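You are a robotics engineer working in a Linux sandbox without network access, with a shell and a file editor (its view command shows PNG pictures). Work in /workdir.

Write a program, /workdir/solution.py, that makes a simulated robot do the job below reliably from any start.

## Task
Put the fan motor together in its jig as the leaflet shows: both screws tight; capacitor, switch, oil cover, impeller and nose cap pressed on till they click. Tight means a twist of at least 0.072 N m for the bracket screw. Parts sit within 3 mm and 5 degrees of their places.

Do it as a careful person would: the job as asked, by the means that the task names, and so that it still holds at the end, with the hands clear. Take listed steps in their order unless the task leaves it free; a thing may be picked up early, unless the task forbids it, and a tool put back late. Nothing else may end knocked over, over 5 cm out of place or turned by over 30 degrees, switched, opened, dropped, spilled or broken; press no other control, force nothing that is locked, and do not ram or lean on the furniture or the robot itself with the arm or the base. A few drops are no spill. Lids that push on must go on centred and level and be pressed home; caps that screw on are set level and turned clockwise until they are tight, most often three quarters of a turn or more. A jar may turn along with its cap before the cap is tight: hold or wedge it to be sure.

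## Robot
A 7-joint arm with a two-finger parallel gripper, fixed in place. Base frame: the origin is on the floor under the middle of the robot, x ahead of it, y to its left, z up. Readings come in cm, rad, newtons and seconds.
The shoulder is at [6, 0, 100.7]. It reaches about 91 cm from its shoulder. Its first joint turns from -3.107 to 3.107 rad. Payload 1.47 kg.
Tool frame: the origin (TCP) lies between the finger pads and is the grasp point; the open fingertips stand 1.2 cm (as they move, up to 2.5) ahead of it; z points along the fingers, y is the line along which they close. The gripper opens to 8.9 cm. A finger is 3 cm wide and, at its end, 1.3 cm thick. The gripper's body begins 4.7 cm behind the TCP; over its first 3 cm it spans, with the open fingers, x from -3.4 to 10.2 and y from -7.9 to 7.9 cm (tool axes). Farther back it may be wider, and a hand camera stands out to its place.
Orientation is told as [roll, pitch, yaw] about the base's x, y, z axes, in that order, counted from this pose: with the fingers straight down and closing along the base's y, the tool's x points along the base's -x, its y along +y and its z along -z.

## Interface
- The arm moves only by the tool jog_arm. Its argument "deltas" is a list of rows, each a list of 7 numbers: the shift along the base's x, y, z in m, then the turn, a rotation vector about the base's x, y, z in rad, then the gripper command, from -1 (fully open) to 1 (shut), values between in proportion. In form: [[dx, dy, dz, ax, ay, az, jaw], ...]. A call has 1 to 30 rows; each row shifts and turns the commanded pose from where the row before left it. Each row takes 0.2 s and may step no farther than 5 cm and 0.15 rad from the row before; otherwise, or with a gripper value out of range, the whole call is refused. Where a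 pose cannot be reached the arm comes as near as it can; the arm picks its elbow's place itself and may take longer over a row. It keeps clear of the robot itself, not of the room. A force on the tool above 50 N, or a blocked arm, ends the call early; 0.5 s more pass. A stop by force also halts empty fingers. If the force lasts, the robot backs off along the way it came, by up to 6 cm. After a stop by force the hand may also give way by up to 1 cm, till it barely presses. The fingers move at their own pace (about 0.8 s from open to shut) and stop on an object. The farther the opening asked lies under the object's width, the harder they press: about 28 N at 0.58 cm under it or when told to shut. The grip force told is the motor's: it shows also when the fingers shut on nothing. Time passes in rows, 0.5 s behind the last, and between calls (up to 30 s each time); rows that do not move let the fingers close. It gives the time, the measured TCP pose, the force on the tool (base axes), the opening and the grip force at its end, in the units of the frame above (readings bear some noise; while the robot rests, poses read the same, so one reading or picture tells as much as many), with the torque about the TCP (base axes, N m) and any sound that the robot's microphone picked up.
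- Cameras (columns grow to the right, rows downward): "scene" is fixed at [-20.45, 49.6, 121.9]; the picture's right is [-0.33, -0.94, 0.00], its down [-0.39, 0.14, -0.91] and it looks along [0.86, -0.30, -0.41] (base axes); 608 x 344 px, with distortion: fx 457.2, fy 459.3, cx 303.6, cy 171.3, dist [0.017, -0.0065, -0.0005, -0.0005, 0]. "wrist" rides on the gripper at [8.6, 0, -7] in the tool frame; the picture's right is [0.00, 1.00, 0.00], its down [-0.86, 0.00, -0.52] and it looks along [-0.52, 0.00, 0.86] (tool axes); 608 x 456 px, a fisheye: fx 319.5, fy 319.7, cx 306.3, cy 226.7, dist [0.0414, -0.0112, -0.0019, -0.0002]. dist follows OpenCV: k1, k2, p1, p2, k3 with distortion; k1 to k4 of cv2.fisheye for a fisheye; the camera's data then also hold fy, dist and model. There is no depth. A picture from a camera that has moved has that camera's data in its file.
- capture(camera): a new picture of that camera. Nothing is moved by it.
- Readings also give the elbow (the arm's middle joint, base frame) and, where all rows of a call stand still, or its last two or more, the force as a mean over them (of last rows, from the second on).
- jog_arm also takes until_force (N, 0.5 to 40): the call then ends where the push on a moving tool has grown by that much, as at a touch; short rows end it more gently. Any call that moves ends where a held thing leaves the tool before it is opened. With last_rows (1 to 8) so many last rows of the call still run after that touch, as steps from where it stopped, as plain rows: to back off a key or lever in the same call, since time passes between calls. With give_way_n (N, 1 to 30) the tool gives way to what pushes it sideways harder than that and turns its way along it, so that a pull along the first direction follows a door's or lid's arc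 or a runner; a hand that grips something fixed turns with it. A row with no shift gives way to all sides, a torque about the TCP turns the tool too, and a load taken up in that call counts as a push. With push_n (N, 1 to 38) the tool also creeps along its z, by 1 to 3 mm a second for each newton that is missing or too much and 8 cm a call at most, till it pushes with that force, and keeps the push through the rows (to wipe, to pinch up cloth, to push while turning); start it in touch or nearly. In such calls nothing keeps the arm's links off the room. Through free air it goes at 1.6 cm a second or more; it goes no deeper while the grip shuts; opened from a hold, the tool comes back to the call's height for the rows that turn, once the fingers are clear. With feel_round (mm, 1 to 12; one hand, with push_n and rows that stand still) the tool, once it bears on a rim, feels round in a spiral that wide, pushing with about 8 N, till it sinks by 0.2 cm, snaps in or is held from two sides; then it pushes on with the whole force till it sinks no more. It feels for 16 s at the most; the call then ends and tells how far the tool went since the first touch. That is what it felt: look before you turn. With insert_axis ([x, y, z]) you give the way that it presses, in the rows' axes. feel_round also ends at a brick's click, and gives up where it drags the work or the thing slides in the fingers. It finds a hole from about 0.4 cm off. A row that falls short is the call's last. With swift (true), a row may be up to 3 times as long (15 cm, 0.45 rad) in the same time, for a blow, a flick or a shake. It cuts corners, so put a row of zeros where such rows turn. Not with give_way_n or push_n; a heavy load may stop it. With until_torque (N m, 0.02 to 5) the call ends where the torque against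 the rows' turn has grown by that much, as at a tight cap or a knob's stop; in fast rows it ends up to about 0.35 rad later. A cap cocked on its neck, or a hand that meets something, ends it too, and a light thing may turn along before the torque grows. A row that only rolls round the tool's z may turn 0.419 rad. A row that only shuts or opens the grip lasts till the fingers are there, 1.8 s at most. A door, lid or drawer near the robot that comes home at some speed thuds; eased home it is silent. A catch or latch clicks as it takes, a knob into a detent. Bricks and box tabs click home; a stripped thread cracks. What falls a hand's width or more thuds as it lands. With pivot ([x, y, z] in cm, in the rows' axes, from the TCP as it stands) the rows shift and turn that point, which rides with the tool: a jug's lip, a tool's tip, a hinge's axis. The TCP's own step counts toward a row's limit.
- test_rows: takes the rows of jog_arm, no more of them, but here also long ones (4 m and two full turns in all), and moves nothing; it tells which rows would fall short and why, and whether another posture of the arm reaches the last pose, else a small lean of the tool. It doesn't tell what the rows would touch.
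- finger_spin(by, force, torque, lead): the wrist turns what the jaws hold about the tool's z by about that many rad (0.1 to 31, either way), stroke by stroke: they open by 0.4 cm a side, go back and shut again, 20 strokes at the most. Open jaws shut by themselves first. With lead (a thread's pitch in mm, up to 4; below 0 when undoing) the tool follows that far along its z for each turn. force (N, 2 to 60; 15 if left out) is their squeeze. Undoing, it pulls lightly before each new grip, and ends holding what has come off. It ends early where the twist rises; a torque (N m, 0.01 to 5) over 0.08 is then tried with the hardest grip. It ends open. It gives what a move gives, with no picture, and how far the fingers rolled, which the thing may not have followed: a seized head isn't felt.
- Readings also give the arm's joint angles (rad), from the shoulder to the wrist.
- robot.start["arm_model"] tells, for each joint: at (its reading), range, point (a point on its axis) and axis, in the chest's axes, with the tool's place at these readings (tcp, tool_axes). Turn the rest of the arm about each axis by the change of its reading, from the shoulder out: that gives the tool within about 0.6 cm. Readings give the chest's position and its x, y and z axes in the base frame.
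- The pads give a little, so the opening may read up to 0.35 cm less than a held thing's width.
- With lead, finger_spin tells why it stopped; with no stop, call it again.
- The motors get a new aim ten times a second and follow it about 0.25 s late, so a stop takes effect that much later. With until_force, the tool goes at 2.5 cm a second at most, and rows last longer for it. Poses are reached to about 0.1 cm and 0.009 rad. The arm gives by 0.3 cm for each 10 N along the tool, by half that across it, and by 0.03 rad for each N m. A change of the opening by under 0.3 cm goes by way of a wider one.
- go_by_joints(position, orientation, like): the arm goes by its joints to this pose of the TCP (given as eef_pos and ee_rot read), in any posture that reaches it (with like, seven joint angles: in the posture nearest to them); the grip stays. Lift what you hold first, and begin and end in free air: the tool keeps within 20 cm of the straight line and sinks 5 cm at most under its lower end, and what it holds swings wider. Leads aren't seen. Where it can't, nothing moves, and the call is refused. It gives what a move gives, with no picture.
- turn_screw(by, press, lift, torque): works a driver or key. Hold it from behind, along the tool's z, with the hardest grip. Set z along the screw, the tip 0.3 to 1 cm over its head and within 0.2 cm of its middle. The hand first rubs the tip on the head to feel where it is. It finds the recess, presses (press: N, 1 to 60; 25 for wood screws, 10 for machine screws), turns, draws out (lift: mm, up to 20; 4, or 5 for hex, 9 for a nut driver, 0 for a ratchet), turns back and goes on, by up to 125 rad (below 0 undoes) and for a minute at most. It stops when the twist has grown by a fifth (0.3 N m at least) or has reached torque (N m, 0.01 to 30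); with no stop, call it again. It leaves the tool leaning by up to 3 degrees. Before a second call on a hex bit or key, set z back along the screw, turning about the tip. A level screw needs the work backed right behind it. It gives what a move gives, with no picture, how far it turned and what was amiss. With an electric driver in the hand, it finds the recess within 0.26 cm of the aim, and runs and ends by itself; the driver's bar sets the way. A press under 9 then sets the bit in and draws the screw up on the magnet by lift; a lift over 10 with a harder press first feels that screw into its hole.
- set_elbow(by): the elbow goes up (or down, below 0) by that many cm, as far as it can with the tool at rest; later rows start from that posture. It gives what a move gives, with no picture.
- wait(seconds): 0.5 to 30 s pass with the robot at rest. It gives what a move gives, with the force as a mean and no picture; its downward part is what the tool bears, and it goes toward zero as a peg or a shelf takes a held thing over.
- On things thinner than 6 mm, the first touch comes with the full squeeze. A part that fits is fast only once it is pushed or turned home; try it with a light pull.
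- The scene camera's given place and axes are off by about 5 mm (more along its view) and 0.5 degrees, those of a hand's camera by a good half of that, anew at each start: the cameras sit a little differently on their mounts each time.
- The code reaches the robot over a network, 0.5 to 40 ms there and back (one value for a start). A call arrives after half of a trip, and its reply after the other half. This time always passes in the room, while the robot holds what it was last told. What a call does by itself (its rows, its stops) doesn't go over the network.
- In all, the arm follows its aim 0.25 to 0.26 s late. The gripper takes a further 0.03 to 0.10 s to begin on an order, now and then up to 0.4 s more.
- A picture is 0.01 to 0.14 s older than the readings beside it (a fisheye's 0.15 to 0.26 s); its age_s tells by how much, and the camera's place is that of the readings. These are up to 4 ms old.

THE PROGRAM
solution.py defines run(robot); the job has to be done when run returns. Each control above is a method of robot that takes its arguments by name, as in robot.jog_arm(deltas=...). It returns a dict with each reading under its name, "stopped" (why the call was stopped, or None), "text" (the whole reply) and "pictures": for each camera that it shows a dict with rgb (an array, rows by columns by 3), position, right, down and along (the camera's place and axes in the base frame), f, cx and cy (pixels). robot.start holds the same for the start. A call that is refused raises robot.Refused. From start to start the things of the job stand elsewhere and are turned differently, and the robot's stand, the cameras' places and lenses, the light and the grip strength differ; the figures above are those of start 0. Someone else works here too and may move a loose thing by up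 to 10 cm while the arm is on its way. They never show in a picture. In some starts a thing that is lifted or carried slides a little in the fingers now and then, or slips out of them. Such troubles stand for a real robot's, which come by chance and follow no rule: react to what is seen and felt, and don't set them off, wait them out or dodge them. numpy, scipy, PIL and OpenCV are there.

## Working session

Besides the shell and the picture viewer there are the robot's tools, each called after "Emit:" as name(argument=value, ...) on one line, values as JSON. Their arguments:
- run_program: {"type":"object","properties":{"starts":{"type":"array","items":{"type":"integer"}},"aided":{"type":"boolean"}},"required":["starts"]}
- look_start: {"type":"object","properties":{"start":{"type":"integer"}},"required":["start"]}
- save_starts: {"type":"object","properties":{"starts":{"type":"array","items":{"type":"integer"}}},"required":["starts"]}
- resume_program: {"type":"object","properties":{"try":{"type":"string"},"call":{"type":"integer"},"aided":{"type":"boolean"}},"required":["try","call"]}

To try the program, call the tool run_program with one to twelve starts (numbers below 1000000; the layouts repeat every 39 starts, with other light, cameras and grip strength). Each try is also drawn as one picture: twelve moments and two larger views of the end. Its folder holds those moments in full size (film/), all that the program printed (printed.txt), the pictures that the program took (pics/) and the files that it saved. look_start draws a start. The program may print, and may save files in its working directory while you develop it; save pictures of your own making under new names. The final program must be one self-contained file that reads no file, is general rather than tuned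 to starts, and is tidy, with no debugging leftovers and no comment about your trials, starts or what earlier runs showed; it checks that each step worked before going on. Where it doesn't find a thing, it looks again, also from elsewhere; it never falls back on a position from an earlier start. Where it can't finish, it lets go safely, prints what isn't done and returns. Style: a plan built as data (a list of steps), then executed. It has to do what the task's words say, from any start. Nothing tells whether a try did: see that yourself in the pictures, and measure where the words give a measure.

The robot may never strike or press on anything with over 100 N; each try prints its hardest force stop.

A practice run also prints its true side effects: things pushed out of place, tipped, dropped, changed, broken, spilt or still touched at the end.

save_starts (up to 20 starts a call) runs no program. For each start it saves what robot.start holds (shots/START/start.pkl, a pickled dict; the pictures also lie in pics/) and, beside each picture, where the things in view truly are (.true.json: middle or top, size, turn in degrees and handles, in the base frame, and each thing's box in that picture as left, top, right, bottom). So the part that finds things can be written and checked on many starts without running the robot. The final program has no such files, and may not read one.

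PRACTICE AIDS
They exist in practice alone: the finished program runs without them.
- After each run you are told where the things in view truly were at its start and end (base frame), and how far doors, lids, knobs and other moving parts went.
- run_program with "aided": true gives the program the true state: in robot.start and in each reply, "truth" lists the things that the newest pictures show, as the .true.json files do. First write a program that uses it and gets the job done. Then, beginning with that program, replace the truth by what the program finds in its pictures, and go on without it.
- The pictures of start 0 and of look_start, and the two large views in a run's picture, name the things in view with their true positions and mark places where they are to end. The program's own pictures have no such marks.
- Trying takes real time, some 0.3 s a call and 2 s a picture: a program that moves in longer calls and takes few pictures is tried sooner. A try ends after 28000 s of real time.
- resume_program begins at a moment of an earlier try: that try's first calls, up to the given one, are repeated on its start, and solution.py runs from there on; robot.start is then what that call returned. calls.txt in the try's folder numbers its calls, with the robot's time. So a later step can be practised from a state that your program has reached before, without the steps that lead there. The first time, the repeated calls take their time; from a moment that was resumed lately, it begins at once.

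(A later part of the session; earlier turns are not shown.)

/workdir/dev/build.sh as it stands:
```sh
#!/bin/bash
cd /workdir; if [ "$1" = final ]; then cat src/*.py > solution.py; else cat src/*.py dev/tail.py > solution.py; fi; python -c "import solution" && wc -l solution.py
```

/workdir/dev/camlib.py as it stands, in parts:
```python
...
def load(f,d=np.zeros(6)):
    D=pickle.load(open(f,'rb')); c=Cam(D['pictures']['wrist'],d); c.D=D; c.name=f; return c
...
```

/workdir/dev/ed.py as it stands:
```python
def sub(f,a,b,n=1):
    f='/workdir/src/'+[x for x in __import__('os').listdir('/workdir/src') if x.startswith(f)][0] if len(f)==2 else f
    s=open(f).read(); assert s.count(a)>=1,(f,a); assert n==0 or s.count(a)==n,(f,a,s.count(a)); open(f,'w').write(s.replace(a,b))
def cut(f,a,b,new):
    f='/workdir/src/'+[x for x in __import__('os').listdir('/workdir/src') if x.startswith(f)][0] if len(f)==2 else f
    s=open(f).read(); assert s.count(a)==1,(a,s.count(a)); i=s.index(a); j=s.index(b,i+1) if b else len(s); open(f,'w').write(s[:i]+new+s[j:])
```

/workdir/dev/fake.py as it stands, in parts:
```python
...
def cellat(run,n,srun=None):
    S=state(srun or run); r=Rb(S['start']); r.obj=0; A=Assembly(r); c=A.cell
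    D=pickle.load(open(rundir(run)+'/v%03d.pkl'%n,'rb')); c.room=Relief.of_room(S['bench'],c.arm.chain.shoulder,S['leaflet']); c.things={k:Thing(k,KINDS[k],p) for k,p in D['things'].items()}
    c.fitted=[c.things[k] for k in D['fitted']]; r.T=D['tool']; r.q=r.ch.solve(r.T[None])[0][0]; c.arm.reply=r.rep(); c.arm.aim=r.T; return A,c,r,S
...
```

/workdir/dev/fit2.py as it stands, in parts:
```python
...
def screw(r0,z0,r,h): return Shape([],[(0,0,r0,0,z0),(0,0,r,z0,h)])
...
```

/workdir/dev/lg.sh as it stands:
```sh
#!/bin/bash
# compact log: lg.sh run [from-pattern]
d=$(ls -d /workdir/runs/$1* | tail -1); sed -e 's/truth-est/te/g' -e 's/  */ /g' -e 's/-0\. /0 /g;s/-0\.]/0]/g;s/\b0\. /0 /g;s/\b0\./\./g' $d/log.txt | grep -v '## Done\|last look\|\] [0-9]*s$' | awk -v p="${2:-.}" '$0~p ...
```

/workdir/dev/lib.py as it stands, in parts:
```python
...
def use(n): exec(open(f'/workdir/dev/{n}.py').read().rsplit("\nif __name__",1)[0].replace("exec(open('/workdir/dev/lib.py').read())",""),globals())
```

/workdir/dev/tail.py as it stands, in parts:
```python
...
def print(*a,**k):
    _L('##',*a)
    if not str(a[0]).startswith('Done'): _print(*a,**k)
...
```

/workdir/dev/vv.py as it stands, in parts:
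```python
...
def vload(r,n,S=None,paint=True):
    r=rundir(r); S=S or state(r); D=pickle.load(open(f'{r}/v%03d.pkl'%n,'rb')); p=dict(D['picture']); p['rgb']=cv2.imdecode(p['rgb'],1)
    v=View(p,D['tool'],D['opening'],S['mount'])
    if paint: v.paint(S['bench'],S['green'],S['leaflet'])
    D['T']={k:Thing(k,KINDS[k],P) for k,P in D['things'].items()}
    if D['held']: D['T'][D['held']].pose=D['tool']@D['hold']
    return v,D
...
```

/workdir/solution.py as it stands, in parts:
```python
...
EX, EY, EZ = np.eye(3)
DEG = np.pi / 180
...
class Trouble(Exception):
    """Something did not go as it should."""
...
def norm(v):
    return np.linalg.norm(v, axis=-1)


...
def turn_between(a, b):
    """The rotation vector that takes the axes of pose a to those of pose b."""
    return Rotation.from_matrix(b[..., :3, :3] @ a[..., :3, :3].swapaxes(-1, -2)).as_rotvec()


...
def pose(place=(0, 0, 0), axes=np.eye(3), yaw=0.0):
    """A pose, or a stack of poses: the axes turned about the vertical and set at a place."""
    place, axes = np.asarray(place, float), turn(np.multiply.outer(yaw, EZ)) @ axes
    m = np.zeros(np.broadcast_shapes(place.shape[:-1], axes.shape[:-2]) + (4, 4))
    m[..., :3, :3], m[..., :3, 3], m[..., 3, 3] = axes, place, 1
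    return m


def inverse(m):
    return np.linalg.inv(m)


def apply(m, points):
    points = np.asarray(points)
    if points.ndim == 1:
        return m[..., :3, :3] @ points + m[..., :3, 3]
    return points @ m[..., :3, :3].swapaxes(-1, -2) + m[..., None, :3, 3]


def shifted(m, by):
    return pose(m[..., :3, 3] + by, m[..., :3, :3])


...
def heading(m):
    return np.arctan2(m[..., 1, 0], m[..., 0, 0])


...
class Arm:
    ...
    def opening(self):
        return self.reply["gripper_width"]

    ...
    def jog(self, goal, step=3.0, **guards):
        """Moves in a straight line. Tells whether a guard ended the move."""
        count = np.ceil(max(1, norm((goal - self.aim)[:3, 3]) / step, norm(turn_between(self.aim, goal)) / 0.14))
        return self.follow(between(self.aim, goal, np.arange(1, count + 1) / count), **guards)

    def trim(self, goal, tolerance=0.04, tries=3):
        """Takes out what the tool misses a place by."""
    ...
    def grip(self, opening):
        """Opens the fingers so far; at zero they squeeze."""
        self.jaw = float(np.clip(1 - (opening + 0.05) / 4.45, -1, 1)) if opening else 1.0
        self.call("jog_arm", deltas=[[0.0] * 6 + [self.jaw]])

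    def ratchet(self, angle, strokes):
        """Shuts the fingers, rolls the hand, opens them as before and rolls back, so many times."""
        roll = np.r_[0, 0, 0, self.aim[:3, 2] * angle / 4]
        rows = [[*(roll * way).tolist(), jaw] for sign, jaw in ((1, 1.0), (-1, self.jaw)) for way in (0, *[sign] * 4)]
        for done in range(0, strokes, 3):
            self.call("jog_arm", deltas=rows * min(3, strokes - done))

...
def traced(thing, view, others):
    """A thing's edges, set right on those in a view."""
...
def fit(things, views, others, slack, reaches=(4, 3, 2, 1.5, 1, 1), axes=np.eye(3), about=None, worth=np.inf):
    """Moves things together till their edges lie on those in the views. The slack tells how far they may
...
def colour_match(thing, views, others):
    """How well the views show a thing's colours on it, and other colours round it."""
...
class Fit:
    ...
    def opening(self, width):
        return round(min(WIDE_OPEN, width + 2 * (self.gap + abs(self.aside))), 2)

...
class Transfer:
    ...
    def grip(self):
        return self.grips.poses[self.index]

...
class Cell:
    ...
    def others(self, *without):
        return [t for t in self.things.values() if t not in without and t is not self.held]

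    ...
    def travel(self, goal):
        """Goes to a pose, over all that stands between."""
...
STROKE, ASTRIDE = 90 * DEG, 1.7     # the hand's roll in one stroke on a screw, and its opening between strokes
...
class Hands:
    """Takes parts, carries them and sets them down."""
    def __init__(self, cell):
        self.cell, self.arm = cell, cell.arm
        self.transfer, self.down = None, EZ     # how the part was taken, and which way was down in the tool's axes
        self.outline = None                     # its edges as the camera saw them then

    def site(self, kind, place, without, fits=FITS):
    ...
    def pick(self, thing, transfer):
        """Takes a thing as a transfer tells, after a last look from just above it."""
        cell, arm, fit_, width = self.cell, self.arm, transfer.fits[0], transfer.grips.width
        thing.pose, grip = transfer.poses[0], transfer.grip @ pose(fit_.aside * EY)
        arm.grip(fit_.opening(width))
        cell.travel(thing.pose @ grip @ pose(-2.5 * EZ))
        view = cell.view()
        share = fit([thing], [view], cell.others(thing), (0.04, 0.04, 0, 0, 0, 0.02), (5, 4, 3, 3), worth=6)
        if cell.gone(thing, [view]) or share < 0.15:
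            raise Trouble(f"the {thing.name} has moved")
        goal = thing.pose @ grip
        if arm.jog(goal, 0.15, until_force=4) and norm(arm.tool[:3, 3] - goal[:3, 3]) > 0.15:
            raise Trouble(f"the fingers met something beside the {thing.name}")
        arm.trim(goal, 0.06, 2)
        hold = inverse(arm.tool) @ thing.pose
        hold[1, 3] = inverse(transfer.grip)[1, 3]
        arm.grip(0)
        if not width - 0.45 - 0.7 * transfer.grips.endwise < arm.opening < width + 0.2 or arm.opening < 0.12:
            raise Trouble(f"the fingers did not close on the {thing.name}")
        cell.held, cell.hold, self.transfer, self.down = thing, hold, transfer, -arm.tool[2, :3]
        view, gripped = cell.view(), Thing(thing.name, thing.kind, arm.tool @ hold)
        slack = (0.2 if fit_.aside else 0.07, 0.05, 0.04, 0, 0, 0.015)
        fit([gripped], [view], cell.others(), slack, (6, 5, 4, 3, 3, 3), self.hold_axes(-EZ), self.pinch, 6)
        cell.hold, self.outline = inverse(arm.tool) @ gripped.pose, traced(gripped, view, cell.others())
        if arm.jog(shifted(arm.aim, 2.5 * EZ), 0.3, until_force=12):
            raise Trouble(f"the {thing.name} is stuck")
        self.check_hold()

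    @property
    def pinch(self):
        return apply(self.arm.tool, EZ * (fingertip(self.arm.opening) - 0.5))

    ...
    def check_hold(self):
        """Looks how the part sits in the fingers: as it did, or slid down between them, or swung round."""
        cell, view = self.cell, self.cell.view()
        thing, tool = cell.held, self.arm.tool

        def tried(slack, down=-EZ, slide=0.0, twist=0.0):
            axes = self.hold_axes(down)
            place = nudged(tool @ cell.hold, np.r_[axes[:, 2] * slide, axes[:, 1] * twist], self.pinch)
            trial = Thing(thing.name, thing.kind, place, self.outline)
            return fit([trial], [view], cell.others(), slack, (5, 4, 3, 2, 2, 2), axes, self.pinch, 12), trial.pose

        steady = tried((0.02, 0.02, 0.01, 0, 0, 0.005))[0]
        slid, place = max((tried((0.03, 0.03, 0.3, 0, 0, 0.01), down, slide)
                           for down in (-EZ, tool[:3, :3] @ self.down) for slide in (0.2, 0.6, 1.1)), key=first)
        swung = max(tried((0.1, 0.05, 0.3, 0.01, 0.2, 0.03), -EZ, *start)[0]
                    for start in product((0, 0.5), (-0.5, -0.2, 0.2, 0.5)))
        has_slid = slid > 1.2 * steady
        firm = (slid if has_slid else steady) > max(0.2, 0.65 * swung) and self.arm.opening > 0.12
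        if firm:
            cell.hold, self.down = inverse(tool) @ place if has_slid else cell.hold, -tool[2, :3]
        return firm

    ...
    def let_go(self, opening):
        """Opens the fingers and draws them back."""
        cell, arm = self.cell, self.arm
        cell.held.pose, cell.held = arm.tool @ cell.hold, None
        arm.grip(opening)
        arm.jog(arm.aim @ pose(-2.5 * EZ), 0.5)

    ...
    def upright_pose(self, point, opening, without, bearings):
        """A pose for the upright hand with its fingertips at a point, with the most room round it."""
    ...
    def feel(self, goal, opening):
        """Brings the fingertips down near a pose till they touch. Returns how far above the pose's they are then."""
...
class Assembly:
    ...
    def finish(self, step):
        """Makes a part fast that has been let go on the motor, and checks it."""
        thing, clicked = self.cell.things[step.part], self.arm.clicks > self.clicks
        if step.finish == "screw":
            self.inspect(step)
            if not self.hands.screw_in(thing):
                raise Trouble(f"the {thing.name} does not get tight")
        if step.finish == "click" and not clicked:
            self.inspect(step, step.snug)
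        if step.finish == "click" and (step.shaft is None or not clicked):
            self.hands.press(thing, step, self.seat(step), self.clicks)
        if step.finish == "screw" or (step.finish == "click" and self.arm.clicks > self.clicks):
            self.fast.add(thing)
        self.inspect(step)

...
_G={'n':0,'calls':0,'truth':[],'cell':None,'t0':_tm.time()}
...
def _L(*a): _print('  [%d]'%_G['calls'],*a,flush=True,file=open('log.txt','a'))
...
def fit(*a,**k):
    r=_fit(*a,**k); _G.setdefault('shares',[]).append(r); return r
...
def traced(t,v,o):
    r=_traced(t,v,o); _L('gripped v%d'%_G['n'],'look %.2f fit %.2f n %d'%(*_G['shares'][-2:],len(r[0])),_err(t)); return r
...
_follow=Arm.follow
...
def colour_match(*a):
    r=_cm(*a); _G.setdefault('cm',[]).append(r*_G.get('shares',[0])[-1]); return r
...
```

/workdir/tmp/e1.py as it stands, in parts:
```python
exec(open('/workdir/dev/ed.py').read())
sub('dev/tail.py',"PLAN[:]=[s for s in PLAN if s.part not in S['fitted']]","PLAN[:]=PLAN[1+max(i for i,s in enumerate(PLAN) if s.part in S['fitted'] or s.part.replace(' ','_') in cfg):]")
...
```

```bash
cd /workdir; W=200 dev/lg.sh 047_start49 'pick rotor' | head -22; W=200 dev/lg.sh 047_start59 'pick plain' | head -30; python dev/vv.py 047_start49 64:rotor:7 65:rotor:7 66:rotor:7 67:rotor:7
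```

```text
 [310] pick rotor cost .9 w .98 tilts [15, 15] gaps .6 .0 .6 to [.12 .13 1.65] q7 [-.3 0 ]
 [321] gripped v65 look .76 fit .71 n 67 tilt .0 te [-.02 .03 0 ] tilt 0
 [324] hold v66 w .60 True steady .33 slid .39 swung .38 moved [0 0 .] [0 0 .] tilt .0 te [-.03 -.12 -2.45] tilt 0
 [327] ## Trouble in fitting the rotor: the hand met something on its way down.
 [332] POSTURE v67 [ 1.1 0 .3 2.6 -.1 .3 .2] [ 1.4 0 0 2.6 -.1 .3 .2]
 [332] hold v67 w .60 True steady .21 slid .29 swung .35 moved [-.26 .01 .99] [0 0 .] tilt .3 te [ .26 .79 -1.3 ] tilt 18
 [343] examine rotor v69 True .33 [-17.69 -2.9 1.35] tilt 90.0 te [ .02 -.09 .05] tilt 90
 [343] pick rotor cost 2.5 w .98 tilts [-27, 68] gaps .6 .0 .6 to [.12 .13 1.65] q7 [-2.1 .1]
 [353] gripped v71 look .79 fit .69 n 47 tilt 89.9 te [ .03 -.09 -.06] tilt 90
 [356] hold v72 w .97 True steady .51 slid .47 swung .50 moved [0 0 .] [0 0 0] tilt 89.9 te [-.07 -.05 -.07] tilt 87
 [356] REFUSED go_by_joints it found no way there; nothing moved [ .93 .16 .07 2.57 -1.82 -.34 -1.49] [11.98 37.87 80.03] {'position': array([28.5 , 42.55, 90.08]), 'orientation': array([ .01, 1.18, -
 [356] REFUSED go_by_joints it found no way there; nothing moved [ .93 .16 .07 2.57 -1.82 -.34 -1.49] [11.98 37.87 80.03] {'position': array([11.78, 50.15, 87.59]), 'orientation': array([ .83, .52, -.
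 [358] STOP go_by_joints the held thing left the tool; the commanded pose is now the measured one
 [358] ## Trouble in fitting the rotor: the held thing left the tool; the commanded pose is now the measured one.
 [367] examine rotor v74 True .38 [-26.93 8.07 1.35] tilt 90.0 te [ .04 -.01 .05] tilt 90
 [367] pick rotor cost .7 w 2.70 tilts [7, 8] gaps .6 .0 .6 to [-17. -4.23 1.35] q7 [-2. -.2]
 [377] gripped v76 look .63 fit .67 n 93 tilt 90.0 te [ .03 -.01 -.05] tilt 90
 [380] hold v77 w 2.70 True steady .70 slid .71 swung .54 moved [0 0 .] [ 0 0 0] tilt 90.0 te [ .02 -.05 0 ] tilt 90
 [383] hold v78 w 2.70 True steady .70 slid .70 swung .60 moved [0 0 .] [ 0 0 0] tilt 90.3 te [-.07 -.02 .01] tilt 90
 [394] examine rotor v80 True .34 [-17.04 -.38 1.35] tilt 90.0 te [-.02 -.1 -.05] tilt 90
 [394] pick rotor cost 1.8 w .98 tilts [-38, 53] gaps .6 .0 .6 to [.12 .13 1.65] q7 [-.1 -.2]
 [403] gripped v82 look .77 fit .61 n 37 tilt 90.0 te [-.01 -.1 -.07] tilt 90
 [245] pick plain bush cost 1.0 w 1.74 tilts [0, 0] gaps .6 .0 .6 to [0 .11 1.6 ] q7 [.1 .7]
 [254] gripped v53 look .80 fit .71 n 116 tilt .1 te [ .03 .02 -.04] tilt 1
 [257] hold v54 w 1.80 True steady .82 slid .83 swung .84 moved [0 0 .] [ 0 0 0] tilt .1 te [ .03 -.03 0 ] tilt 1
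 [259] STOP jog_arm stopped in row 2: the held thing left the tool; the commanded pose is now the measured one
 [259] ## Trouble in fitting the plain bush: stopped in row 2: the held thing left the tool; the commanded pose is now the measured one.
 [274] examine plain bush v58 True .32 [-2.09 -2.85 3.06] tilt 112.4 te [ .11 .09 -.06] tilt 121
 [274] pick plain bush cost 1.5 w 1.74 tilts [15, -8] gaps .35 .0 .6 to [11.31 -2. .87] q7 [-.8 -1.2]
 [284] gripped v60 look .66 fit .63 n 99 tilt 112.4 te [ .02 .08 -.06] tilt 121
 [287] hold v61 w 1.80 True steady .78 slid .78 swung .79 moved [0 0 .] [0 0 .] tilt 112.4 te [ .07 .15 -.02] tilt 121
 [292] hold v62 w 1.80 True steady .74 slid .75 swung .75 moved [0 0 .] [0 0 .] tilt 90.1 te [-.06 .14 -.12] tilt 99
 [303] examine plain bush v64 True .38 [11.92 -1.86 .87] tilt 90.0 te [.01 .01 .03] tilt 90
 [303] pick plain bush cost 4.6 w 1.74 tilts [60, -30] gaps .2 .0 .6 to [-13. 2.6 0 ] q7 [ 0 -.6]
 [314] gripped v66 look .51 fit .44 n 84 tilt 90.0 te [ .07 -.02 .04] tilt 90
 [317] hold v67 w 1.62 True steady .81 slid .81 swung .81 moved [0 0 .] [ 0 0 0] tilt 90.0 te [.1 .04 .06] tilt 90
 [319] ['heard: thud']
 [319] STOP go_by_joints the held thing left the tool; the commanded pose is now the measured one
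 [319] ## Trouble in fitting the plain bush: the held thing left the tool; the commanded pose is now the measured one.
 [328] examine plain bush v69 True .55 [-4.56 -5.12 2. ] tilt .0 te [ .07 -.05 0 ] tilt 0
 [328] pick plain bush cost 1.5 w 1.74 tilts [-7, -8] gaps .6 .0 .6 to [0 .11 1.6 ] q7 [.6 1.3]
 [337] gripped v71 look .79 fit .69 n 93 tilt .0 te [ .08 0 0 ] tilt 0
 [340] hold v72 w 1.82 True steady .88 slid .58 swung .74 moved [0 0 .] [ 0 0 0] tilt .0 te [ .05 -.04 -.01] tilt 0
 [345] hold v73 w 1.82 True steady .82 slid .55 swung .70 moved [0 0 .] [ 0 0 0] tilt .1 te [ .08 -.01 .01] tilt 0
 [353] lower 2 touches [-.01 0 .61] F[0 1 0] | [-.01 .01 -.01] F[ 0 -1 0] -> -.01
 [362] inspect v75 plain bush True score .52 [.03 .02 0 ] tilt .0 te [.01 .02 0 ] tilt 0 foot [.02 .09]
 [368] examine stator v77 True .38 [-16.7 9.92 1.77] tilt .0 te [0 .03 .02] tilt 0
 [368] pick stator cost 1.3 w 5.58 tilts [0, 0] gaps .6 .0 .6 to [.02 .09 2.55] q7 [-1.3 1.5]
 [377] ## Trouble in fitting the stator: the fingers did not close on the stator.
 [387] examine stator v80 True .33 [-21.14 11.83 1.77] tilt .0 te [-.02 -.07 .02] tilt 0
 [387] pick stator cost 1.3 w 5.58 tilts [0, 0] gaps .6 .0 .6 to [.02 .09 2.55] q7 [-.6 -1.4]
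 [398] gripped v82 look .66 fit .63 n 287 tilt .2 te [ .04 -.08 -.02] tilt 0
```

View /workdir/tmp/a.png

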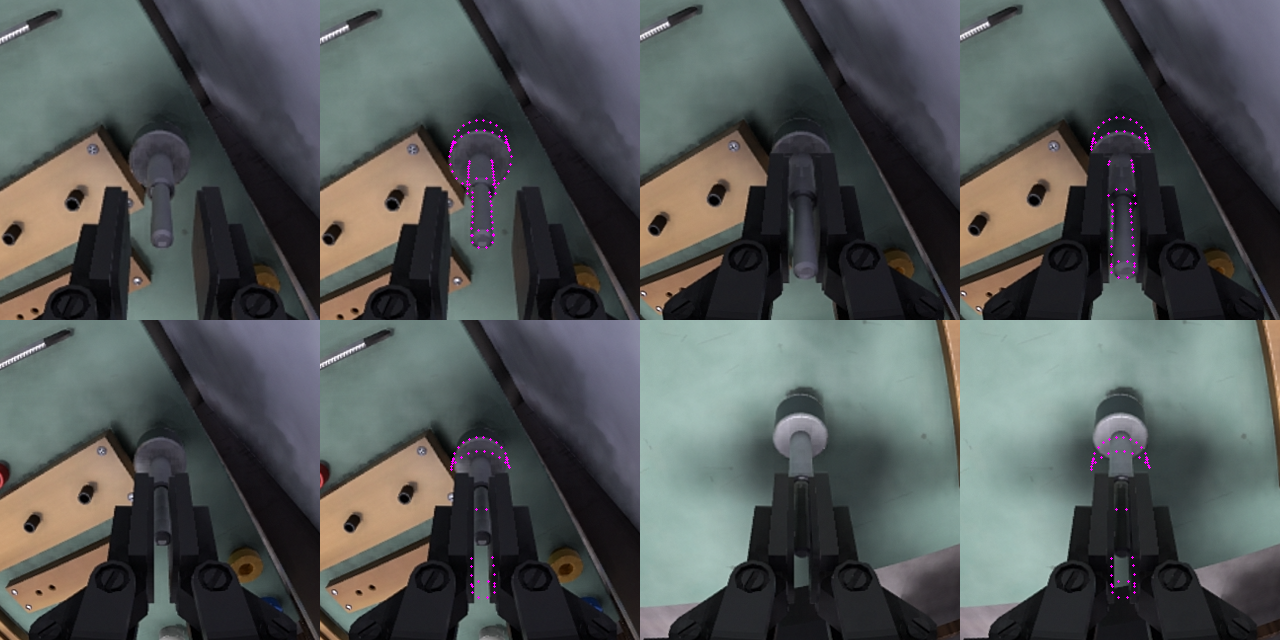

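```bash
cd /workdir; python dev/vv.py 047_start59 77:stator:9 78:stator:9; python - <<'E'
import pickle
for n in (76,77,78,79):
    D=pickle.load(open('/workdir/runs/047_start59/v%03d.pkl'%n,'rb')); print(n,D['calls'],[(t['centre'],t['yaw']) for t in D['truth'] if 'stator' in t['name']])
E
sed -n 366,382p runs/047_start59/calls.txt; grep -h 'gripped' runs/04[237]*/log.txt | awk '{print $5}' | sort -n | head -12 | tr '\n' ' '; grep -h ' hold .*False' runs/04[237]*/log.txt runs/039*/log.txt | cut -c1-200
```

```text
76 365 [([44.0, 53.5, 75.8], -50.0)]
77 368 [([44.0, 53.5, 75.8], -50.0)]
78 373 [([42.4, 58.3, 75.8], -51.0)]
79 384 [([42.2, 57.9, 75.8], -72.0)]
366 604.4 s go_by_joints
367 605.4 s wait
368 605.4 s capture
369 611.4 s jog_arm
370 615.0 s go_by_joints
371 617.9 s jog_arm
372 619.0 s wait
373 619.0 s capture
374 623.2 s jog_arm
375 623.9 s jog_arm
376 624.6 s jog_arm
377 626.0 s jog_arm
378 627.5 s wait
379 628.5 s jog_arm
380 630.0 s jog_arm
381 631.4 s jog_arm
382 632.4 s go_by_joints
0.41 0.41 0.50 0.51 0.51 0.52 0.53 0.55 0.55 0.57 0.58 0.59   [210] hold v49 w 3.42 False steady 0.35 slid 0.28 swung 0.68 moved [0. 0. 0.] [-0. -0.  0.] tilt 92.9 truth-est [-0.02 -0.01  0.07] tilt 90
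  [213] hold v50 w 3.42 False steady 0.35 slid 0.29 swung 0.68 moved [0. 0. 0.] [-0. -0.  0.] tilt 89.9 truth-est [-0.05  0.05  0.13] tilt 87
```

View /workdir/tmp/a.png

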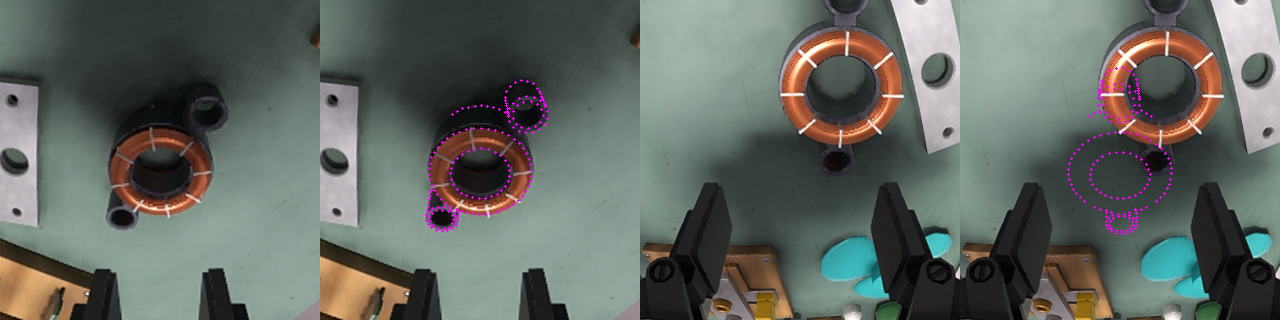

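```bash
cd /workdir; cat > tmp/t1.py <<'E'
exec(open('/workdir/dev/lib.py').read())
use('redet')
A,c,r,S=cellat('047_start59',78); v,D=vload('047_start59',78); t=c.things['stator']
print(fit([t],[v],c.others(t),(0.04, 0.04, 0, 0, 0, 0.02), (5, 4, 3, 3), worth=6), colour_match(t,[v],c.others(t)))
E
python tmp/t1.py; python - <<'E'
exec(open('/workdir/dev/ed.py').read())
sub('80','or share < 0.15:','or share < 0.28:')
sub('80','''        self.outline = None                     # its edges as the camera saw them then
''','''        self.outline, self.width = None, 0.0    # its edges as the camera saw them then, and the fingers' opening
''')
sub('80','''        cell.hold, self.outline = inverse(arm.tool) @ gripped.pose, traced(gripped, view, cell.others())
''','''        cell.hold, self.outline, self.width = inverse(arm.tool) @ gripped.pose, traced(gripped, view, cell.others()), arm.opening
''')
sub('80','''            raise Trouble(f"the {thing.name} is stuck")
        self.check_hold()
''','''            raise Trouble(f"the {thing.name} is stuck")
        if not self.check_hold():
            arm.jog(shifted(arm.aim, -2.5 * EZ), 0.15, until_force=2.5)
            self.let_go(fit_.opening(width))
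            raise Trouble(f"the {thing.name} has slipped in the fingers")
''')
sub('80','''max(0.2, 0.65 * swung) and self.arm.opening > 0.12''','''max(0.2, 0.65 * swung) and self.arm.opening > self.width - 0.25''')
E
cat > tmp/x1.py <<'E'
_si=Hands.screw_in
def _si2(self,screw):
    if 'first' not in screw.name or _G.get('cal'): return _si(self,screw)
    _G['cal']=1; cell, arm, bracket = self.cell, self.arm, self.cell.things["top bracket"]
    spot = np.r_[screw.pose[:2, 3], apply(bracket.pose, 1.33 * EZ)[2]]
    middle = self.upright_pose(spot, ASTRIDE, [screw], heading(bracket.pose) + np.array([0, np.pi]))
    arm.grip(ASTRIDE + 0.6); cell.travel(shifted(middle, 1.5 * EZ)); arm.trim(arm.aim)
    level=self.feel(middle, ASTRIDE + 0.6); M=shifted(middle,(level+.05)*EZ); out=[]
    def yaw():
        T=[t for t in arm.robot.capture(camera='wrist').get('truth',[]) if t['name']=='bracket screw']; T=[t for t in T if norm(np.array(t['centre'][:2])-spot[:2])<1]
        return int(T[0]['yaw']) if T else None
    def at(a):
        P=M@pose(yaw=a*DEG); arm.grip(ASTRIDE); arm.jog(P); arm.trim(P); return P
    try:
        arm.jog(shifted(M,.15*EZ)); at(-45); arm.ratchet(STROKE,12); at(-45); arm.ratchet(STROKE,9)
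        for k in range(9):
            P=at(-45); arm.grip(0)
            if arm.jog(P@pose(yaw=STROKE),until_torque=.04): break
        out.append('snug k%d %s F%d'%(k,yaw(),arm.reply['finger_force'])); P=at(30); arm.grip(0); arm.jog(P@pose(yaw=-60*DEG)); out.append('back %s'%yaw())
        for thr in (.022,.03,.04,.05,.06,.07,.08,.09):
            P=at(-45); arm.grip(0); a=arm.tool
            r=_follow(arm,P@pose(yaw=np.arange(1,31)*2.5*DEG),until_torque=thr); out.append('%.3f:%s%d>%s'%(thr,'*' if r else '-',norm(turn_between(a,arm.tool))/DEG,yaw()))
            if not r and thr>.045: break
    except Slip: out.append('slip')
    _G.pop('tq',0); _L('CAL',' '.join(out)); arm.grip(ASTRIDE); arm.jog(shifted(arm.aim, 0.3 * EZ)); arm.jog(shifted(middle, 1.5 * EZ))
    return _si(self,screw)
Hands.screw_in=_si2
E
python - <<'E'
exec(open('/workdir/dev/ed.py').read())
sub('80','''                raise Trouble(f"the {thing.name} does not get tight")''','''                print(f"The {thing.name} could not be felt to be tight.")''')
E
dev/build.sh; cat tmp/x1.py >> solution.py; python -c "import solution"
```

```text
0.19518747995066088 0.24415677820508094
2301 solution.py
```

Emit:
run_program(starts=[42,78,48,50,51,52,53,54], aided=true)

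```text
start 42: the program ran to its end; ended at 1801 s after 1097 calls; force stops 0; side effects: none; picture: runs/048_start42/film.png
truly, at the start (base frame, cm): motor foot bracket middle [17.2, 47.7, 76.8], turned 44.0 degrees; plain bush middle [29.6, 41.0, 74.8], turned -93.0 degrees; wound stator middle [32.5, 52.1, 75.8], turned -18.0 degrees; rotor middle [47.1, 28.0, 79.3], turned 176.0 degrees; shaft spacer middle [46.1, 13.2, 74.5], turned 61.0 degrees; motor top bracket middle [38.8, 58.9, 74.6], turned 122.0 degrees; flanged bush middle [55.9, 13.9, 74.8], turned 103.0 degrees; run capacitor middle [51.7, 33.0, 74.7], turned 50.0 degrees; bracket screw middle [45.0, 51.7, 75.0], turned 1.0 degrees; speed switch middle [48.4, 18.5, 74.7], turned 45.0 degrees; oil cover middle [66.8, 21.6, 74.6], turned -50.0 degrees; fan impeller middle [48.6, 44.0, 75.1], turned -45.0 degrees; nose cap middle [41.8, 15.9, 75.0], turned 18.0 degrees; green cross screwdriver middle [64.5, 31.7, 75.5], turned -45.0 degrees
truly, at the end (base frame, cm): motor foot bracket middle [38.3, 31.3, 78.0], turned -45.0 degrees; wound stator middle [38.2, 31.3, 78.3], turned -45.0 degrees; motor top bracket middle [38.3, 31.3, 80.9], turned -45.0 degrees; run capacitor middle [35.0, 28.1, 77.4], turned -45.0 degrees; bracket screw middle [35.4, 34.1, 81.0], turned 9.0 degrees; speed switch middle [41.4, 34.5, 77.3], turned 135.0 degrees; oil cover middle [38.3, 31.3, 82.2], turned -166.0 degrees; fan impeller middle [38.8, 30.7, 84.1], turned -46.0 degrees; nose cap middle [38.3, 31.3, 86.3], turned 31.0 degrees; green cross screwdriver middle [64.5, 31.7, 75.5], turned -45.0 degrees; protection card middle [22.1, 62.7, 76.3], turned -45.0 degrees; leaflet middle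 [63.8, 53.8, 87.3], turned -46.0 degrees; yellow link bar middle [11.7, 59.0, 74.8], turned -45.0 degrees; blade fuse middle [26.0, 66.6, 76.1], turned -45.0 degrees; blue link bar middle [5.3, 55.5, 74.8], turned -45.0 degrees
Trouble in fitting the switch: the switch has moved.
The second screw could not be felt to be tight.

start 78: the program ran to its end; ended at 1668 s after 1043 calls; force stops 0; side effects: none; picture: runs/048_start78/film.png
truly, at the start (base frame, cm): motor foot bracket middle [36.8, 39.0, 76.8], turned 69.0 degrees; plain bush middle [71.5, 30.7, 74.8], turned 148.0 degrees; wound stator middle [54.4, 48.2, 75.8], turned -59.0 degrees; rotor middle [67.9, 14.3, 79.3], turned 82.0 degrees; shaft spacer middle [55.0, 16.5, 74.5], turned -55.0 degrees; motor top bracket middle [43.6, 52.4, 74.6], turned -123.0 degrees; flanged bush middle [67.1, 7.8, 74.8], turned 20.0 degrees; run capacitor middle [59.5, 14.5, 74.7], turned -156.0 degrees; bracket screw middle [60.5, 33.8, 75.0], turned -50.0 degrees; bracket screw middle [48.9, 35.5, 75.0], turned 104.0 degrees; speed switch middle [76.2, 12.5, 74.7], turned 69.0 degrees; oil cover middle [74.7, 8.9, 74.6], turned -50.0 degrees; fan impeller middle [66.3, 40.5, 75.1], turned -45.0 degrees; nose cap middle [84.6, 17.7, 75.0], turned 117.0 degrees
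truly, at the end (base frame, cm): motor foot bracket middle [56.0, 27.6, 78.0], turned -45.0 degrees; wound stator middle [55.9, 27.5, 78.3], turned 135.0 degrees; motor top bracket middle [55.9, 27.5, 80.9], turned 134.0 degrees; run capacitor middle [52.7, 24.3, 77.4], turned 135.0 degrees; bracket screw middle [53.1, 30.3, 81.0], turned 5.0 degrees; speed switch middle [59.2, 30.7, 77.3], turned -45.0 degrees; oil cover middle [55.9, 27.5, 82.2], turned -111.0 degrees; fan impeller middle [56.5, 26.9, 84.1], turned -45.0 degrees; nose cap middle [55.9, 27.4, 86.3], turned 102.0 degrees; green cross screwdriver middle [81.0, 28.7, 75.5], turned -43.0 degrees; protection card middle [39.8, 59.2, 76.3], turned -45.0 degrees; leaflet middle [80.5, 52.2, 87.3], turned -45.0 degrees; yellow link bar middle [29.3, 55.5, 74.8], turned -45.0 degrees; blade fuse middle [43.7, 63.1, 76.1], turned -45.0 degrees; blue link bar middle [23.0, 52.0, 74.8], turned -45.0 degrees

start 48: the program ran to its end; ended at 1918 s after 1171 calls; force stops 0; side effects: fan nose is still touched; picture: runs/048_start48/film.png
truly, at the start (base frame, cm): motor foot bracket middle [38.7, 39.0, 76.8], turned 64.0 degrees; plain bush middle [60.4, 15.7, 74.8], turned 51.0 degrees; wound stator middle [48.9, 45.2, 75.8], turned -54.0 degrees; rotor middle [63.4, 24.1, 79.3], turned -167.0 degrees; shaft spacer middle [55.9, 14.4, 74.5], turned 41.0 degrees; motor top bracket middle [52.2, 62.2, 74.6], turned -114.0 degrees; flanged bush middle [66.7, 5.3, 74.8], turned 153.0 degrees; run capacitor middle [51.9, 37.1, 74.7], turned -122.0 degrees; bracket screw middle [63.7, 9.2, 75.0], turned 154.0 degrees; bracket screw middle [59.2, 8.7, 75.0], turned 170.0 degrees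; speed switch middle [67.1, 33.5, 74.7], turned 34.0 degrees; oil cover middle [64.2, 12.4, 74.6], turned -85.0 degrees; fan impeller middle [64.9, 41.1, 75.1], turned -42.0 degrees; nose cap middle [83.5, 16.9, 75.0], turned 126.0 degrees
truly, at the end (base frame, cm): motor foot bracket middle [56.0, 27.6, 78.0], turned -46.0 degrees; wound stator middle [55.9, 27.5, 78.3], turned 134.0 degrees; rotor middle [55.9, 27.5, 81.0], turned -168.0 degrees; motor top bracket middle [55.9, 27.5, 80.9], turned 134.0 degrees; run capacitor middle [52.7, 24.4, 77.4], turned 134.0 degrees; speed switch middle [59.3, 30.7, 77.3], turned -46.0 degrees; oil cover middle [55.9, 27.5, 82.2], turned -60.0 degrees; fan impeller middle [56.5, 27.0, 84.1], turned -45.0 degrees; nose cap middle [83.5, 16.9, 75.1], turned 127.0 degrees; green cross screwdriver middle [80.3, 28.6, 75.5], turned -45.0 degrees; leaflet middle [80.5, 52.2, 87.3], turned -45.0 degrees
The first screw could not be felt to be tight.
The second screw could not be felt to be tight.
Traceback (most recent call last):
  File "solution.py", line 2081, in fit_part
    transfer = self.fetch(thing, shifted(self.seat(step), step.drop * EZ))
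  File "solution.py", line 1996, in fetch
    self.hands.pick(thing, transfer)
    ~~~~~~~~~~~~~~~^^^^^^^^^^^^^^^^^
  File "solution.py", line 2201, in g
    r=f(self,*a,**k)
  File "solution.py", line 1704, in pick
    cell.hold, self.outline, self.width = inverse(arm.tool) @ gripped.pose, traced(gripped, view, cell.others()), arm.opening
                                                                            ~~~~~~^^^^^^^^^^^^^^^^^^^^^^^^^^^^^^
  File "solution.py", line 2253, in traced
    r=_traced(t,v,o); _L('gripped v%d'%_G['n'],'look %.2f fit %.2f n %d'%(*_G['shares'][-2:],len(r[0])),_err(t)); return r
                                                                                                 ~^^^
TypeError: 'NoneType' object is not subscriptable

start 50: the program ran to its end; ended at 1748 s after 1106 calls; force stops 0; side effects: none; picture: runs/048_start50/film.png
truly, at the start (base frame, cm): motor foot bracket middle [27.3, 39.5, 76.8], turned 156.0 degrees; plain bush middle [45.3, 12.8, 74.8], turned 129.0 degrees; wound stator middle [37.3, 46.5, 75.8], turned -45.0 degrees; rotor middle [52.5, 19.9, 79.3], turned 8.0 degrees; shaft spacer middle [70.8, 19.4, 74.5], turned 34.0 degrees; motor top bracket middle [42.9, 53.3, 74.6], turned 164.0 degrees; flanged bush middle [32.6, 30.5, 74.8], turned -123.0 degrees; run capacitor middle [52.2, 13.3, 74.7], turned -37.0 degrees; bracket screw middle [45.8, 30.8, 76.2], turned 9.0 degrees; speed switch middle [49.2, 6.1, 74.7], turned 152.0 degrees; oil cover middle [57.3, 8.2, 74.6], turned -16.0 degrees; fan impeller middle [49.9, 40.6, 75.1], turned -40.0 degrees; nose cap middle [63.5, 13.9, 75.0], turned 41.0 degrees; protection card middle [25.7, 59.2, 76.3], turned -45.0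 degrees; blade fuse middle [29.6, 63.1, 76.1], turned -45.0 degrees; yellow link bar middle [15.2, 55.5, 74.8], turned -45.0 degrees
truly, at the end (base frame, cm): motor foot bracket middle [41.8, 27.8, 78.0], turned -45.0 degrees; wound stator middle [41.7, 27.7, 78.3], turned 135.0 degrees; motor top bracket middle [41.7, 27.7, 80.9], turned 135.0 degrees; run capacitor middle [38.6, 24.5, 77.4], turned 135.0 degrees; bracket screw middle [38.9, 30.5, 81.0], turned 135.0 degrees; speed switch middle [45.0, 30.9, 77.3], turned 135.0 degrees; oil cover middle [41.7, 27.7, 82.2], turned -61.0 degrees; fan impeller middle [42.2, 27.1, 84.1], turned -45.0 degrees; nose cap middle [41.7, 27.7, 86.3], turned -20.0 degrees; green cross screwdriver middle [67.5, 30.7, 75.5], turned -50.0 degrees; protection card middle [25.7, 59.2, 76.3], turned -45.0 degrees; yellow link bar middle [15.2, 55.5, 74.8], turned -45.0 degrees; leaflet middle [68.8, 50.6, 87.3], turned -46.0 degrees; blade fuse middle [29.6, 63.1, 76.1], turned -45.0 degrees; blue link bar middle [8.8, 52.0, 74.8], turned -45.0 degrees

start 51: the program ran to its end; ended at 1094 s after 848 calls; force stops 0; side effects: none; picture: runs/048_start51/film.png
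truly, at the start (base frame, cm): motor foot bracket middle [32.9, 24.8, 76.8], turned -73.0 degrees; plain bush middle [52.7, -1.9, 74.8], turned -98.0 degrees; wound stator middle [26.2, 35.0, 75.8], turned 48.0 degrees; rotor middle [43.3, 4.9, 79.3], turned 152.0 degrees; shaft spacer middle [64.2, 17.5, 74.5], turned -146.0 degrees; motor top bracket middle [41.8, 42.4, 74.6], turned 149.0 degrees; flanged bush middle [54.4, 2.4, 74.8], turned 129.0 degrees; run capacitor middle [74.2, 6.6, 74.7], turned 71.0 degrees; bracket screw middle [41.2, 9.3, 75.0], turned -146.0 degrees; bracket screw middle [43.2, 15.7, 76.2], turned 2.0 degrees; speed switch middle [59.4, -2.5, 74.7], turned -132.0 degrees; oil cover middle [67.4, 1.9, 74.6], turned -53.0 degrees; fan impeller middle [52.3, 32.0, 75.1], turned -27.0 degrees; nose cap middle [57.2, 20.6, 75.0], turned 95.0 degrees; protection card middle [29.2, 48.6, 76.3], turned -45.0 degrees; blade fuse middle [33.1, 52.5, 76.1], turned -45.0 degrees
truly, at the end (base frame, cm): motor foot bracket middle [45.4, 17.1, 78.0], turned -45.0 degrees; plain bush middle [45.4, 17.0, 76.4], turned -173.0 degrees; wound stator middle [45.4, 17.0, 78.3], turned -45.0 degrees; rotor middle [33.9, 30.0, 75.4], turned 135.0 degrees; shaft spacer middle [64.2, 17.5, 74.5], turned -146.0 degrees; motor top bracket middle [41.8, 42.4, 74.6], turned 149.0 degrees; flanged bush middle [54.4, 2.4, 74.8], turned 129.0 degrees; run capacitor middle [42.2, 13.8, 77.4], turned 135.0 degrees; bracket screw middle [41.2, 9.3, 75.0], turned -146.0 degrees; bracket screw middle [36.3, 38.0, 74.3], turned 72.0 degrees; speed switch middle [48.6, 20.2, 77.3], turned 135.0 degrees; oil cover middle [67.4, 1.9, 74.6], turned -53.0 degrees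; fan impeller middle [52.3, 32.0, 75.1], turned -27.0 degrees; nose cap middle [57.2, 20.6, 75.0], turned 95.0 degrees; green cross screwdriver middle [71.6, 18.4, 75.5], turned -41.0 degrees; protection card middle [29.2, 48.6, 76.3], turned -45.0 degrees
Trouble in fitting the rotor: the rotor does not go in.
Trouble in fitting the rotor: the rotor did not meet the bench.
Trouble in fitting the rotor: the rotor did not meet the bench.
Trouble in fitting the rotor: the rotor did not meet the bench.
Trouble in fitting the rotor: the rotor did not meet the bench.
Trouble in fitting the rotor: the rotor did not meet the bench.
Trouble in fitting the rotor: the rotor did not meet the bench.
Trouble in fitting the rotor: the rotor did not meet the bench.
Stopped: the rotor did not meet the bench. Not done: fitting the rotor, fitting the spacer, fitting the top bracket, fitting the first screw, fitting the second screw, fitting the flanged bush, fitting the oil cover, fitting the impeller, fitting the nose cap, aligning the impeller.

start 52: the program ran to its end; ended at 1114 s after 571 calls; force stops 0; side effects: none; picture: runs/048_start52/film.png
truly, at the start (base frame, cm): motor foot bracket middle [22.6, 59.2, 76.8], turned 158.0 degrees; plain bush middle [30.4, 45.5, 74.8], turned 118.0 degrees; wound stator middle [38.9, 63.1, 75.8], turned -48.0 degrees; rotor middle [31.4, 52.1, 79.3], turned -160.0 degrees; shaft spacer middle [47.9, 33.0, 74.5], turned -21.0 degrees; motor top bracket middle [38.8, 76.3, 74.6], turned -124.0 degrees; flanged bush middle [44.3, 29.7, 74.8], turned -23.0 degrees; run capacitor middle [46.2, 51.1, 74.7], turned -28.0 degrees; speed switch middle [51.3, 22.7, 74.7], turned -32.0 degrees; oil cover middle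 [59.7, 25.6, 74.6], turned 176.0 degrees; fan impeller middle [51.5, 56.4, 75.1], turned -46.0 degrees; nose cap middle [52.3, 25.8, 75.0], turned -21.0 degrees; blue link bar middle [8.9, 66.1, 74.8], turned -45.0 degrees; yellow link bar middle [15.2, 69.6, 74.8], turned -45.0 degrees; protection card middle [25.7, 73.3, 76.3], turned -45.0 degrees; lithium cell middle [20.0, 78.7, 77.6], turned -45.0 degrees
truly, at the end (base frame, cm): motor foot bracket middle [41.9, 41.8, 78.0], turned -45.0 degrees; wound stator middle [41.8, 41.8, 78.3], turned 135.0 degrees; rotor middle [41.8, 41.7, 81.0], turned -175.0 degrees; shaft spacer middle [41.8, 41.7, 80.1], turned -32.0 degrees; motor top bracket middle [45.0, 79.5, 74.6], turned -127.0 degrees; flanged bush middle [44.3, 29.7, 74.8], turned -23.0 degrees; run capacitor middle [38.6, 38.6, 77.4], turned -45.0 degrees; bracket screw middle [62.7, 39.2, 75.0], turned -111.0 degrees; bracket screw middle [51.6, 41.8, 75.0], turned 53.0 degrees; speed switch middle [45.0, 45.0, 77.3], turned -45.0 degrees; oil cover middle [59.7, 25.6, 74.6], turned 176.0 degrees; fan impeller middle [51.5, 56.4, 75.1], turned -46.0 degrees; nose cap middle [52.3, 25.8, 75.0], turned -21.0 degrees; green cross screwdriver middle [69.5, 44.7, 75.5], turned -44.0 degrees; protection card middle [25.7, 73.3, 76.3], turned -45.0 degrees; leaflet middle [66.4, 66.4, 87.3], turned -45.0 degrees
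Trouble in fitting the top bracket: there is no way to take the top bracket.
Trouble in fitting the top bracket: there is no way to take the top bracket.
Trouble in fitting the top bracket: there is no way to take the top bracket.
Trouble in fitting the top bracket: there is no way to take the top bracket.
Trouble in fitting the top bracket: there is no way to take the top bracket.
Trouble in fitting the top bracket: there is no way to take the top bracket.
Trouble in fitting the top bracket: there is no way to take the top bracket.
Trouble in fitting the top bracket: there is no way to take the top bracket.
Stopped: there is no way to take the top bracket. Not done: fitting the top bracket, fitting the first screw, fitting the second screw, fitting the flanged bush, fitting the oil cover, fitting the impeller, fitting the nose cap, aligning the impeller.

start 53: the program ran to its end; ended at 1786 s after 1106 calls; force stops 0; side effects: none; picture: runs/048_start53/film.png
truly, at the start (base frame, cm): motor foot bracket middle [26.9, 39.2, 76.8], turned -176.0 degrees; plain bush middle [61.6, 29.8, 74.8], turned -112.0 degrees; wound stator middle [35.3, 49.2, 75.8], turned 122.0 degrees; rotor middle [47.5, 16.3, 79.3], turned 67.0 degrees; shaft spacer middle [40.6, 13.6, 74.5], turned -134.0 degrees; motor top bracket middle [36.7, 60.0, 74.6], turned -26.0 degrees; flanged bush middle [49.1, 31.2, 74.8], turned -117.0 degrees; run capacitor middle [35.2, 22.2, 74.7], turned 107.0 degrees; bracket screw middle [58.3, 18.9, 75.0], turned -77.0 degrees; bracket screw middle [40.1, 26.7, 76.2], turned -90.0 degrees; speed switch middle [56.6, 11.2, 74.7], turned 153.0 degrees; oil cover middle [51.1, 11.0, 74.6], turned -47.0 degrees; fan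 impeller middle [48.7, 44.0, 75.1], turned -45.0 degrees; nose cap middle [44.7, 23.7, 75.0], turned 17.0 degrees; green cross screwdriver middle [64.5, 33.8, 75.5], turned -45.0 degrees; leaflet middle [63.1, 54.6, 87.3], turned -45.0 degrees
truly, at the end (base frame, cm): motor foot bracket middle [38.2, 31.3, 78.0], turned -45.0 degrees; wound stator middle [38.2, 31.3, 78.3], turned -45.0 degrees; motor top bracket middle [38.2, 31.3, 80.9], turned -46.0 degrees; run capacitor middle [35.0, 28.0, 77.4], turned -45.0 degrees; bracket screw middle [35.3, 34.0, 81.0], turned -100.0 degrees; speed switch middle [41.4, 34.5, 77.3], turned 135.0 degrees; oil cover middle [38.2, 31.3, 82.2], turned -91.0 degrees; fan impeller middle [38.7, 30.7, 84.1], turned -45.0 degrees; nose cap middle [38.2, 31.2, 86.3], turned 108.0 degrees; green cross screwdriver middle [64.5, 33.8, 75.5], turned -45.0 degrees; protection card middle [22.2, 62.7, 76.3], turned -45.0 degrees; leaflet middle [63.1, 54.6, 87.3], turned -45.0 degrees; yellow link bar middle [11.7, 59.0, 74.8], turned -45.0 degrees; blade fuse middle [26.0, 66.6, 76.1], turned -45.0 degrees; blue link bar middle [5.3, 55.5, 74.8], turned -45.0 degrees
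Trouble in fitting the capacitor: a pose is out of reach.

start 54: the program ran to its end; ended at 1633 s after 1001 calls; force stops 0; side effects: none; picture: runs/048_start54/film.png
truly, at the start (base frame, cm): motor foot bracket middle [18.2, 38.3, 76.8], turned -43.0 degrees; plain bush middle [62.4, 15.2, 74.8], turned -168.0 degrees; wound stator middle [29.1, 48.3, 75.8], turned -37.0 degrees; rotor middle [43.0, 11.3, 79.3], turned 3.0 degrees; shaft spacer middle [60.5, 21.5, 74.5], turned 17.0 degrees; motor top bracket middle [34.5, 54.5, 74.6], turned -42.0 degrees; flanged bush middle [20.9, 26.0, 74.8], turned 119.0 degrees; run capacitor middle [43.8, 24.5, 74.7], turned 45.0 degrees; bracket screw middle [26.9, 29.1, 76.2], turned 121.0 degrees; bracket screw middle [41.2, 15.3, 75.0], turned -17.0 degrees; speed switch middle [44.8, 29.7, 74.7], turned 110.0 degrees; oil cover middle [48.6, 6.3, 74.6], turned 126.0 degrees; fan impeller middle [44.3, 41.4, 75.1], turned -48.0 degrees; nose cap middle [52.9, 12.3, 75.0], turned -89.0 degrees; leaflet middle [60.6, 50.8, 87.3], turned -46.0 degrees; green cross screwdriver middle [61.4, 28.9, 75.5], turned -42.0 degrees
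truly, at the end (base frame, cm): motor foot bracket middle [34.8, 27.6, 78.0], turned -46.0 degrees; wound stator middle [34.7, 27.6, 78.3], turned -45.0 degrees; motor top bracket middle [34.8, 27.5, 80.9], turned 134.0 degrees; run capacitor middle [31.4, 24.5, 77.4], turned -46.0 degrees; bracket screw middle [31.9, 30.4, 81.0], turned 17.0 degrees; speed switch middle [38.0, 30.8, 77.3], turned 134.0 degrees; oil cover middle [34.8, 27.5, 82.2], turned 54.0 degrees; fan impeller middle [35.3, 26.9, 84.1], turned -46.0 degrees; nose cap middle [34.7, 27.5, 86.3], turned -121.0 degrees; green cross screwdriver middle [61.4, 28.9, 75.5], turned -42.0 degrees; protection card middle [18.6, 59.2, 76.3], turned -45.0 degrees; leaflet middle [60.6, 50.8, 87.3], turned -46.0 degrees; yellow link bar middle [8.1, 55.5, 74.8], turned -45.0 degrees; blade fuse middle [22.5, 63.1, 76.1], turned -45.0 degrees; blue link bar middle [1.8, 52.0, 74.8], turned -45.0 degrees
Trouble in fitting the stator: the stator has moved.
```

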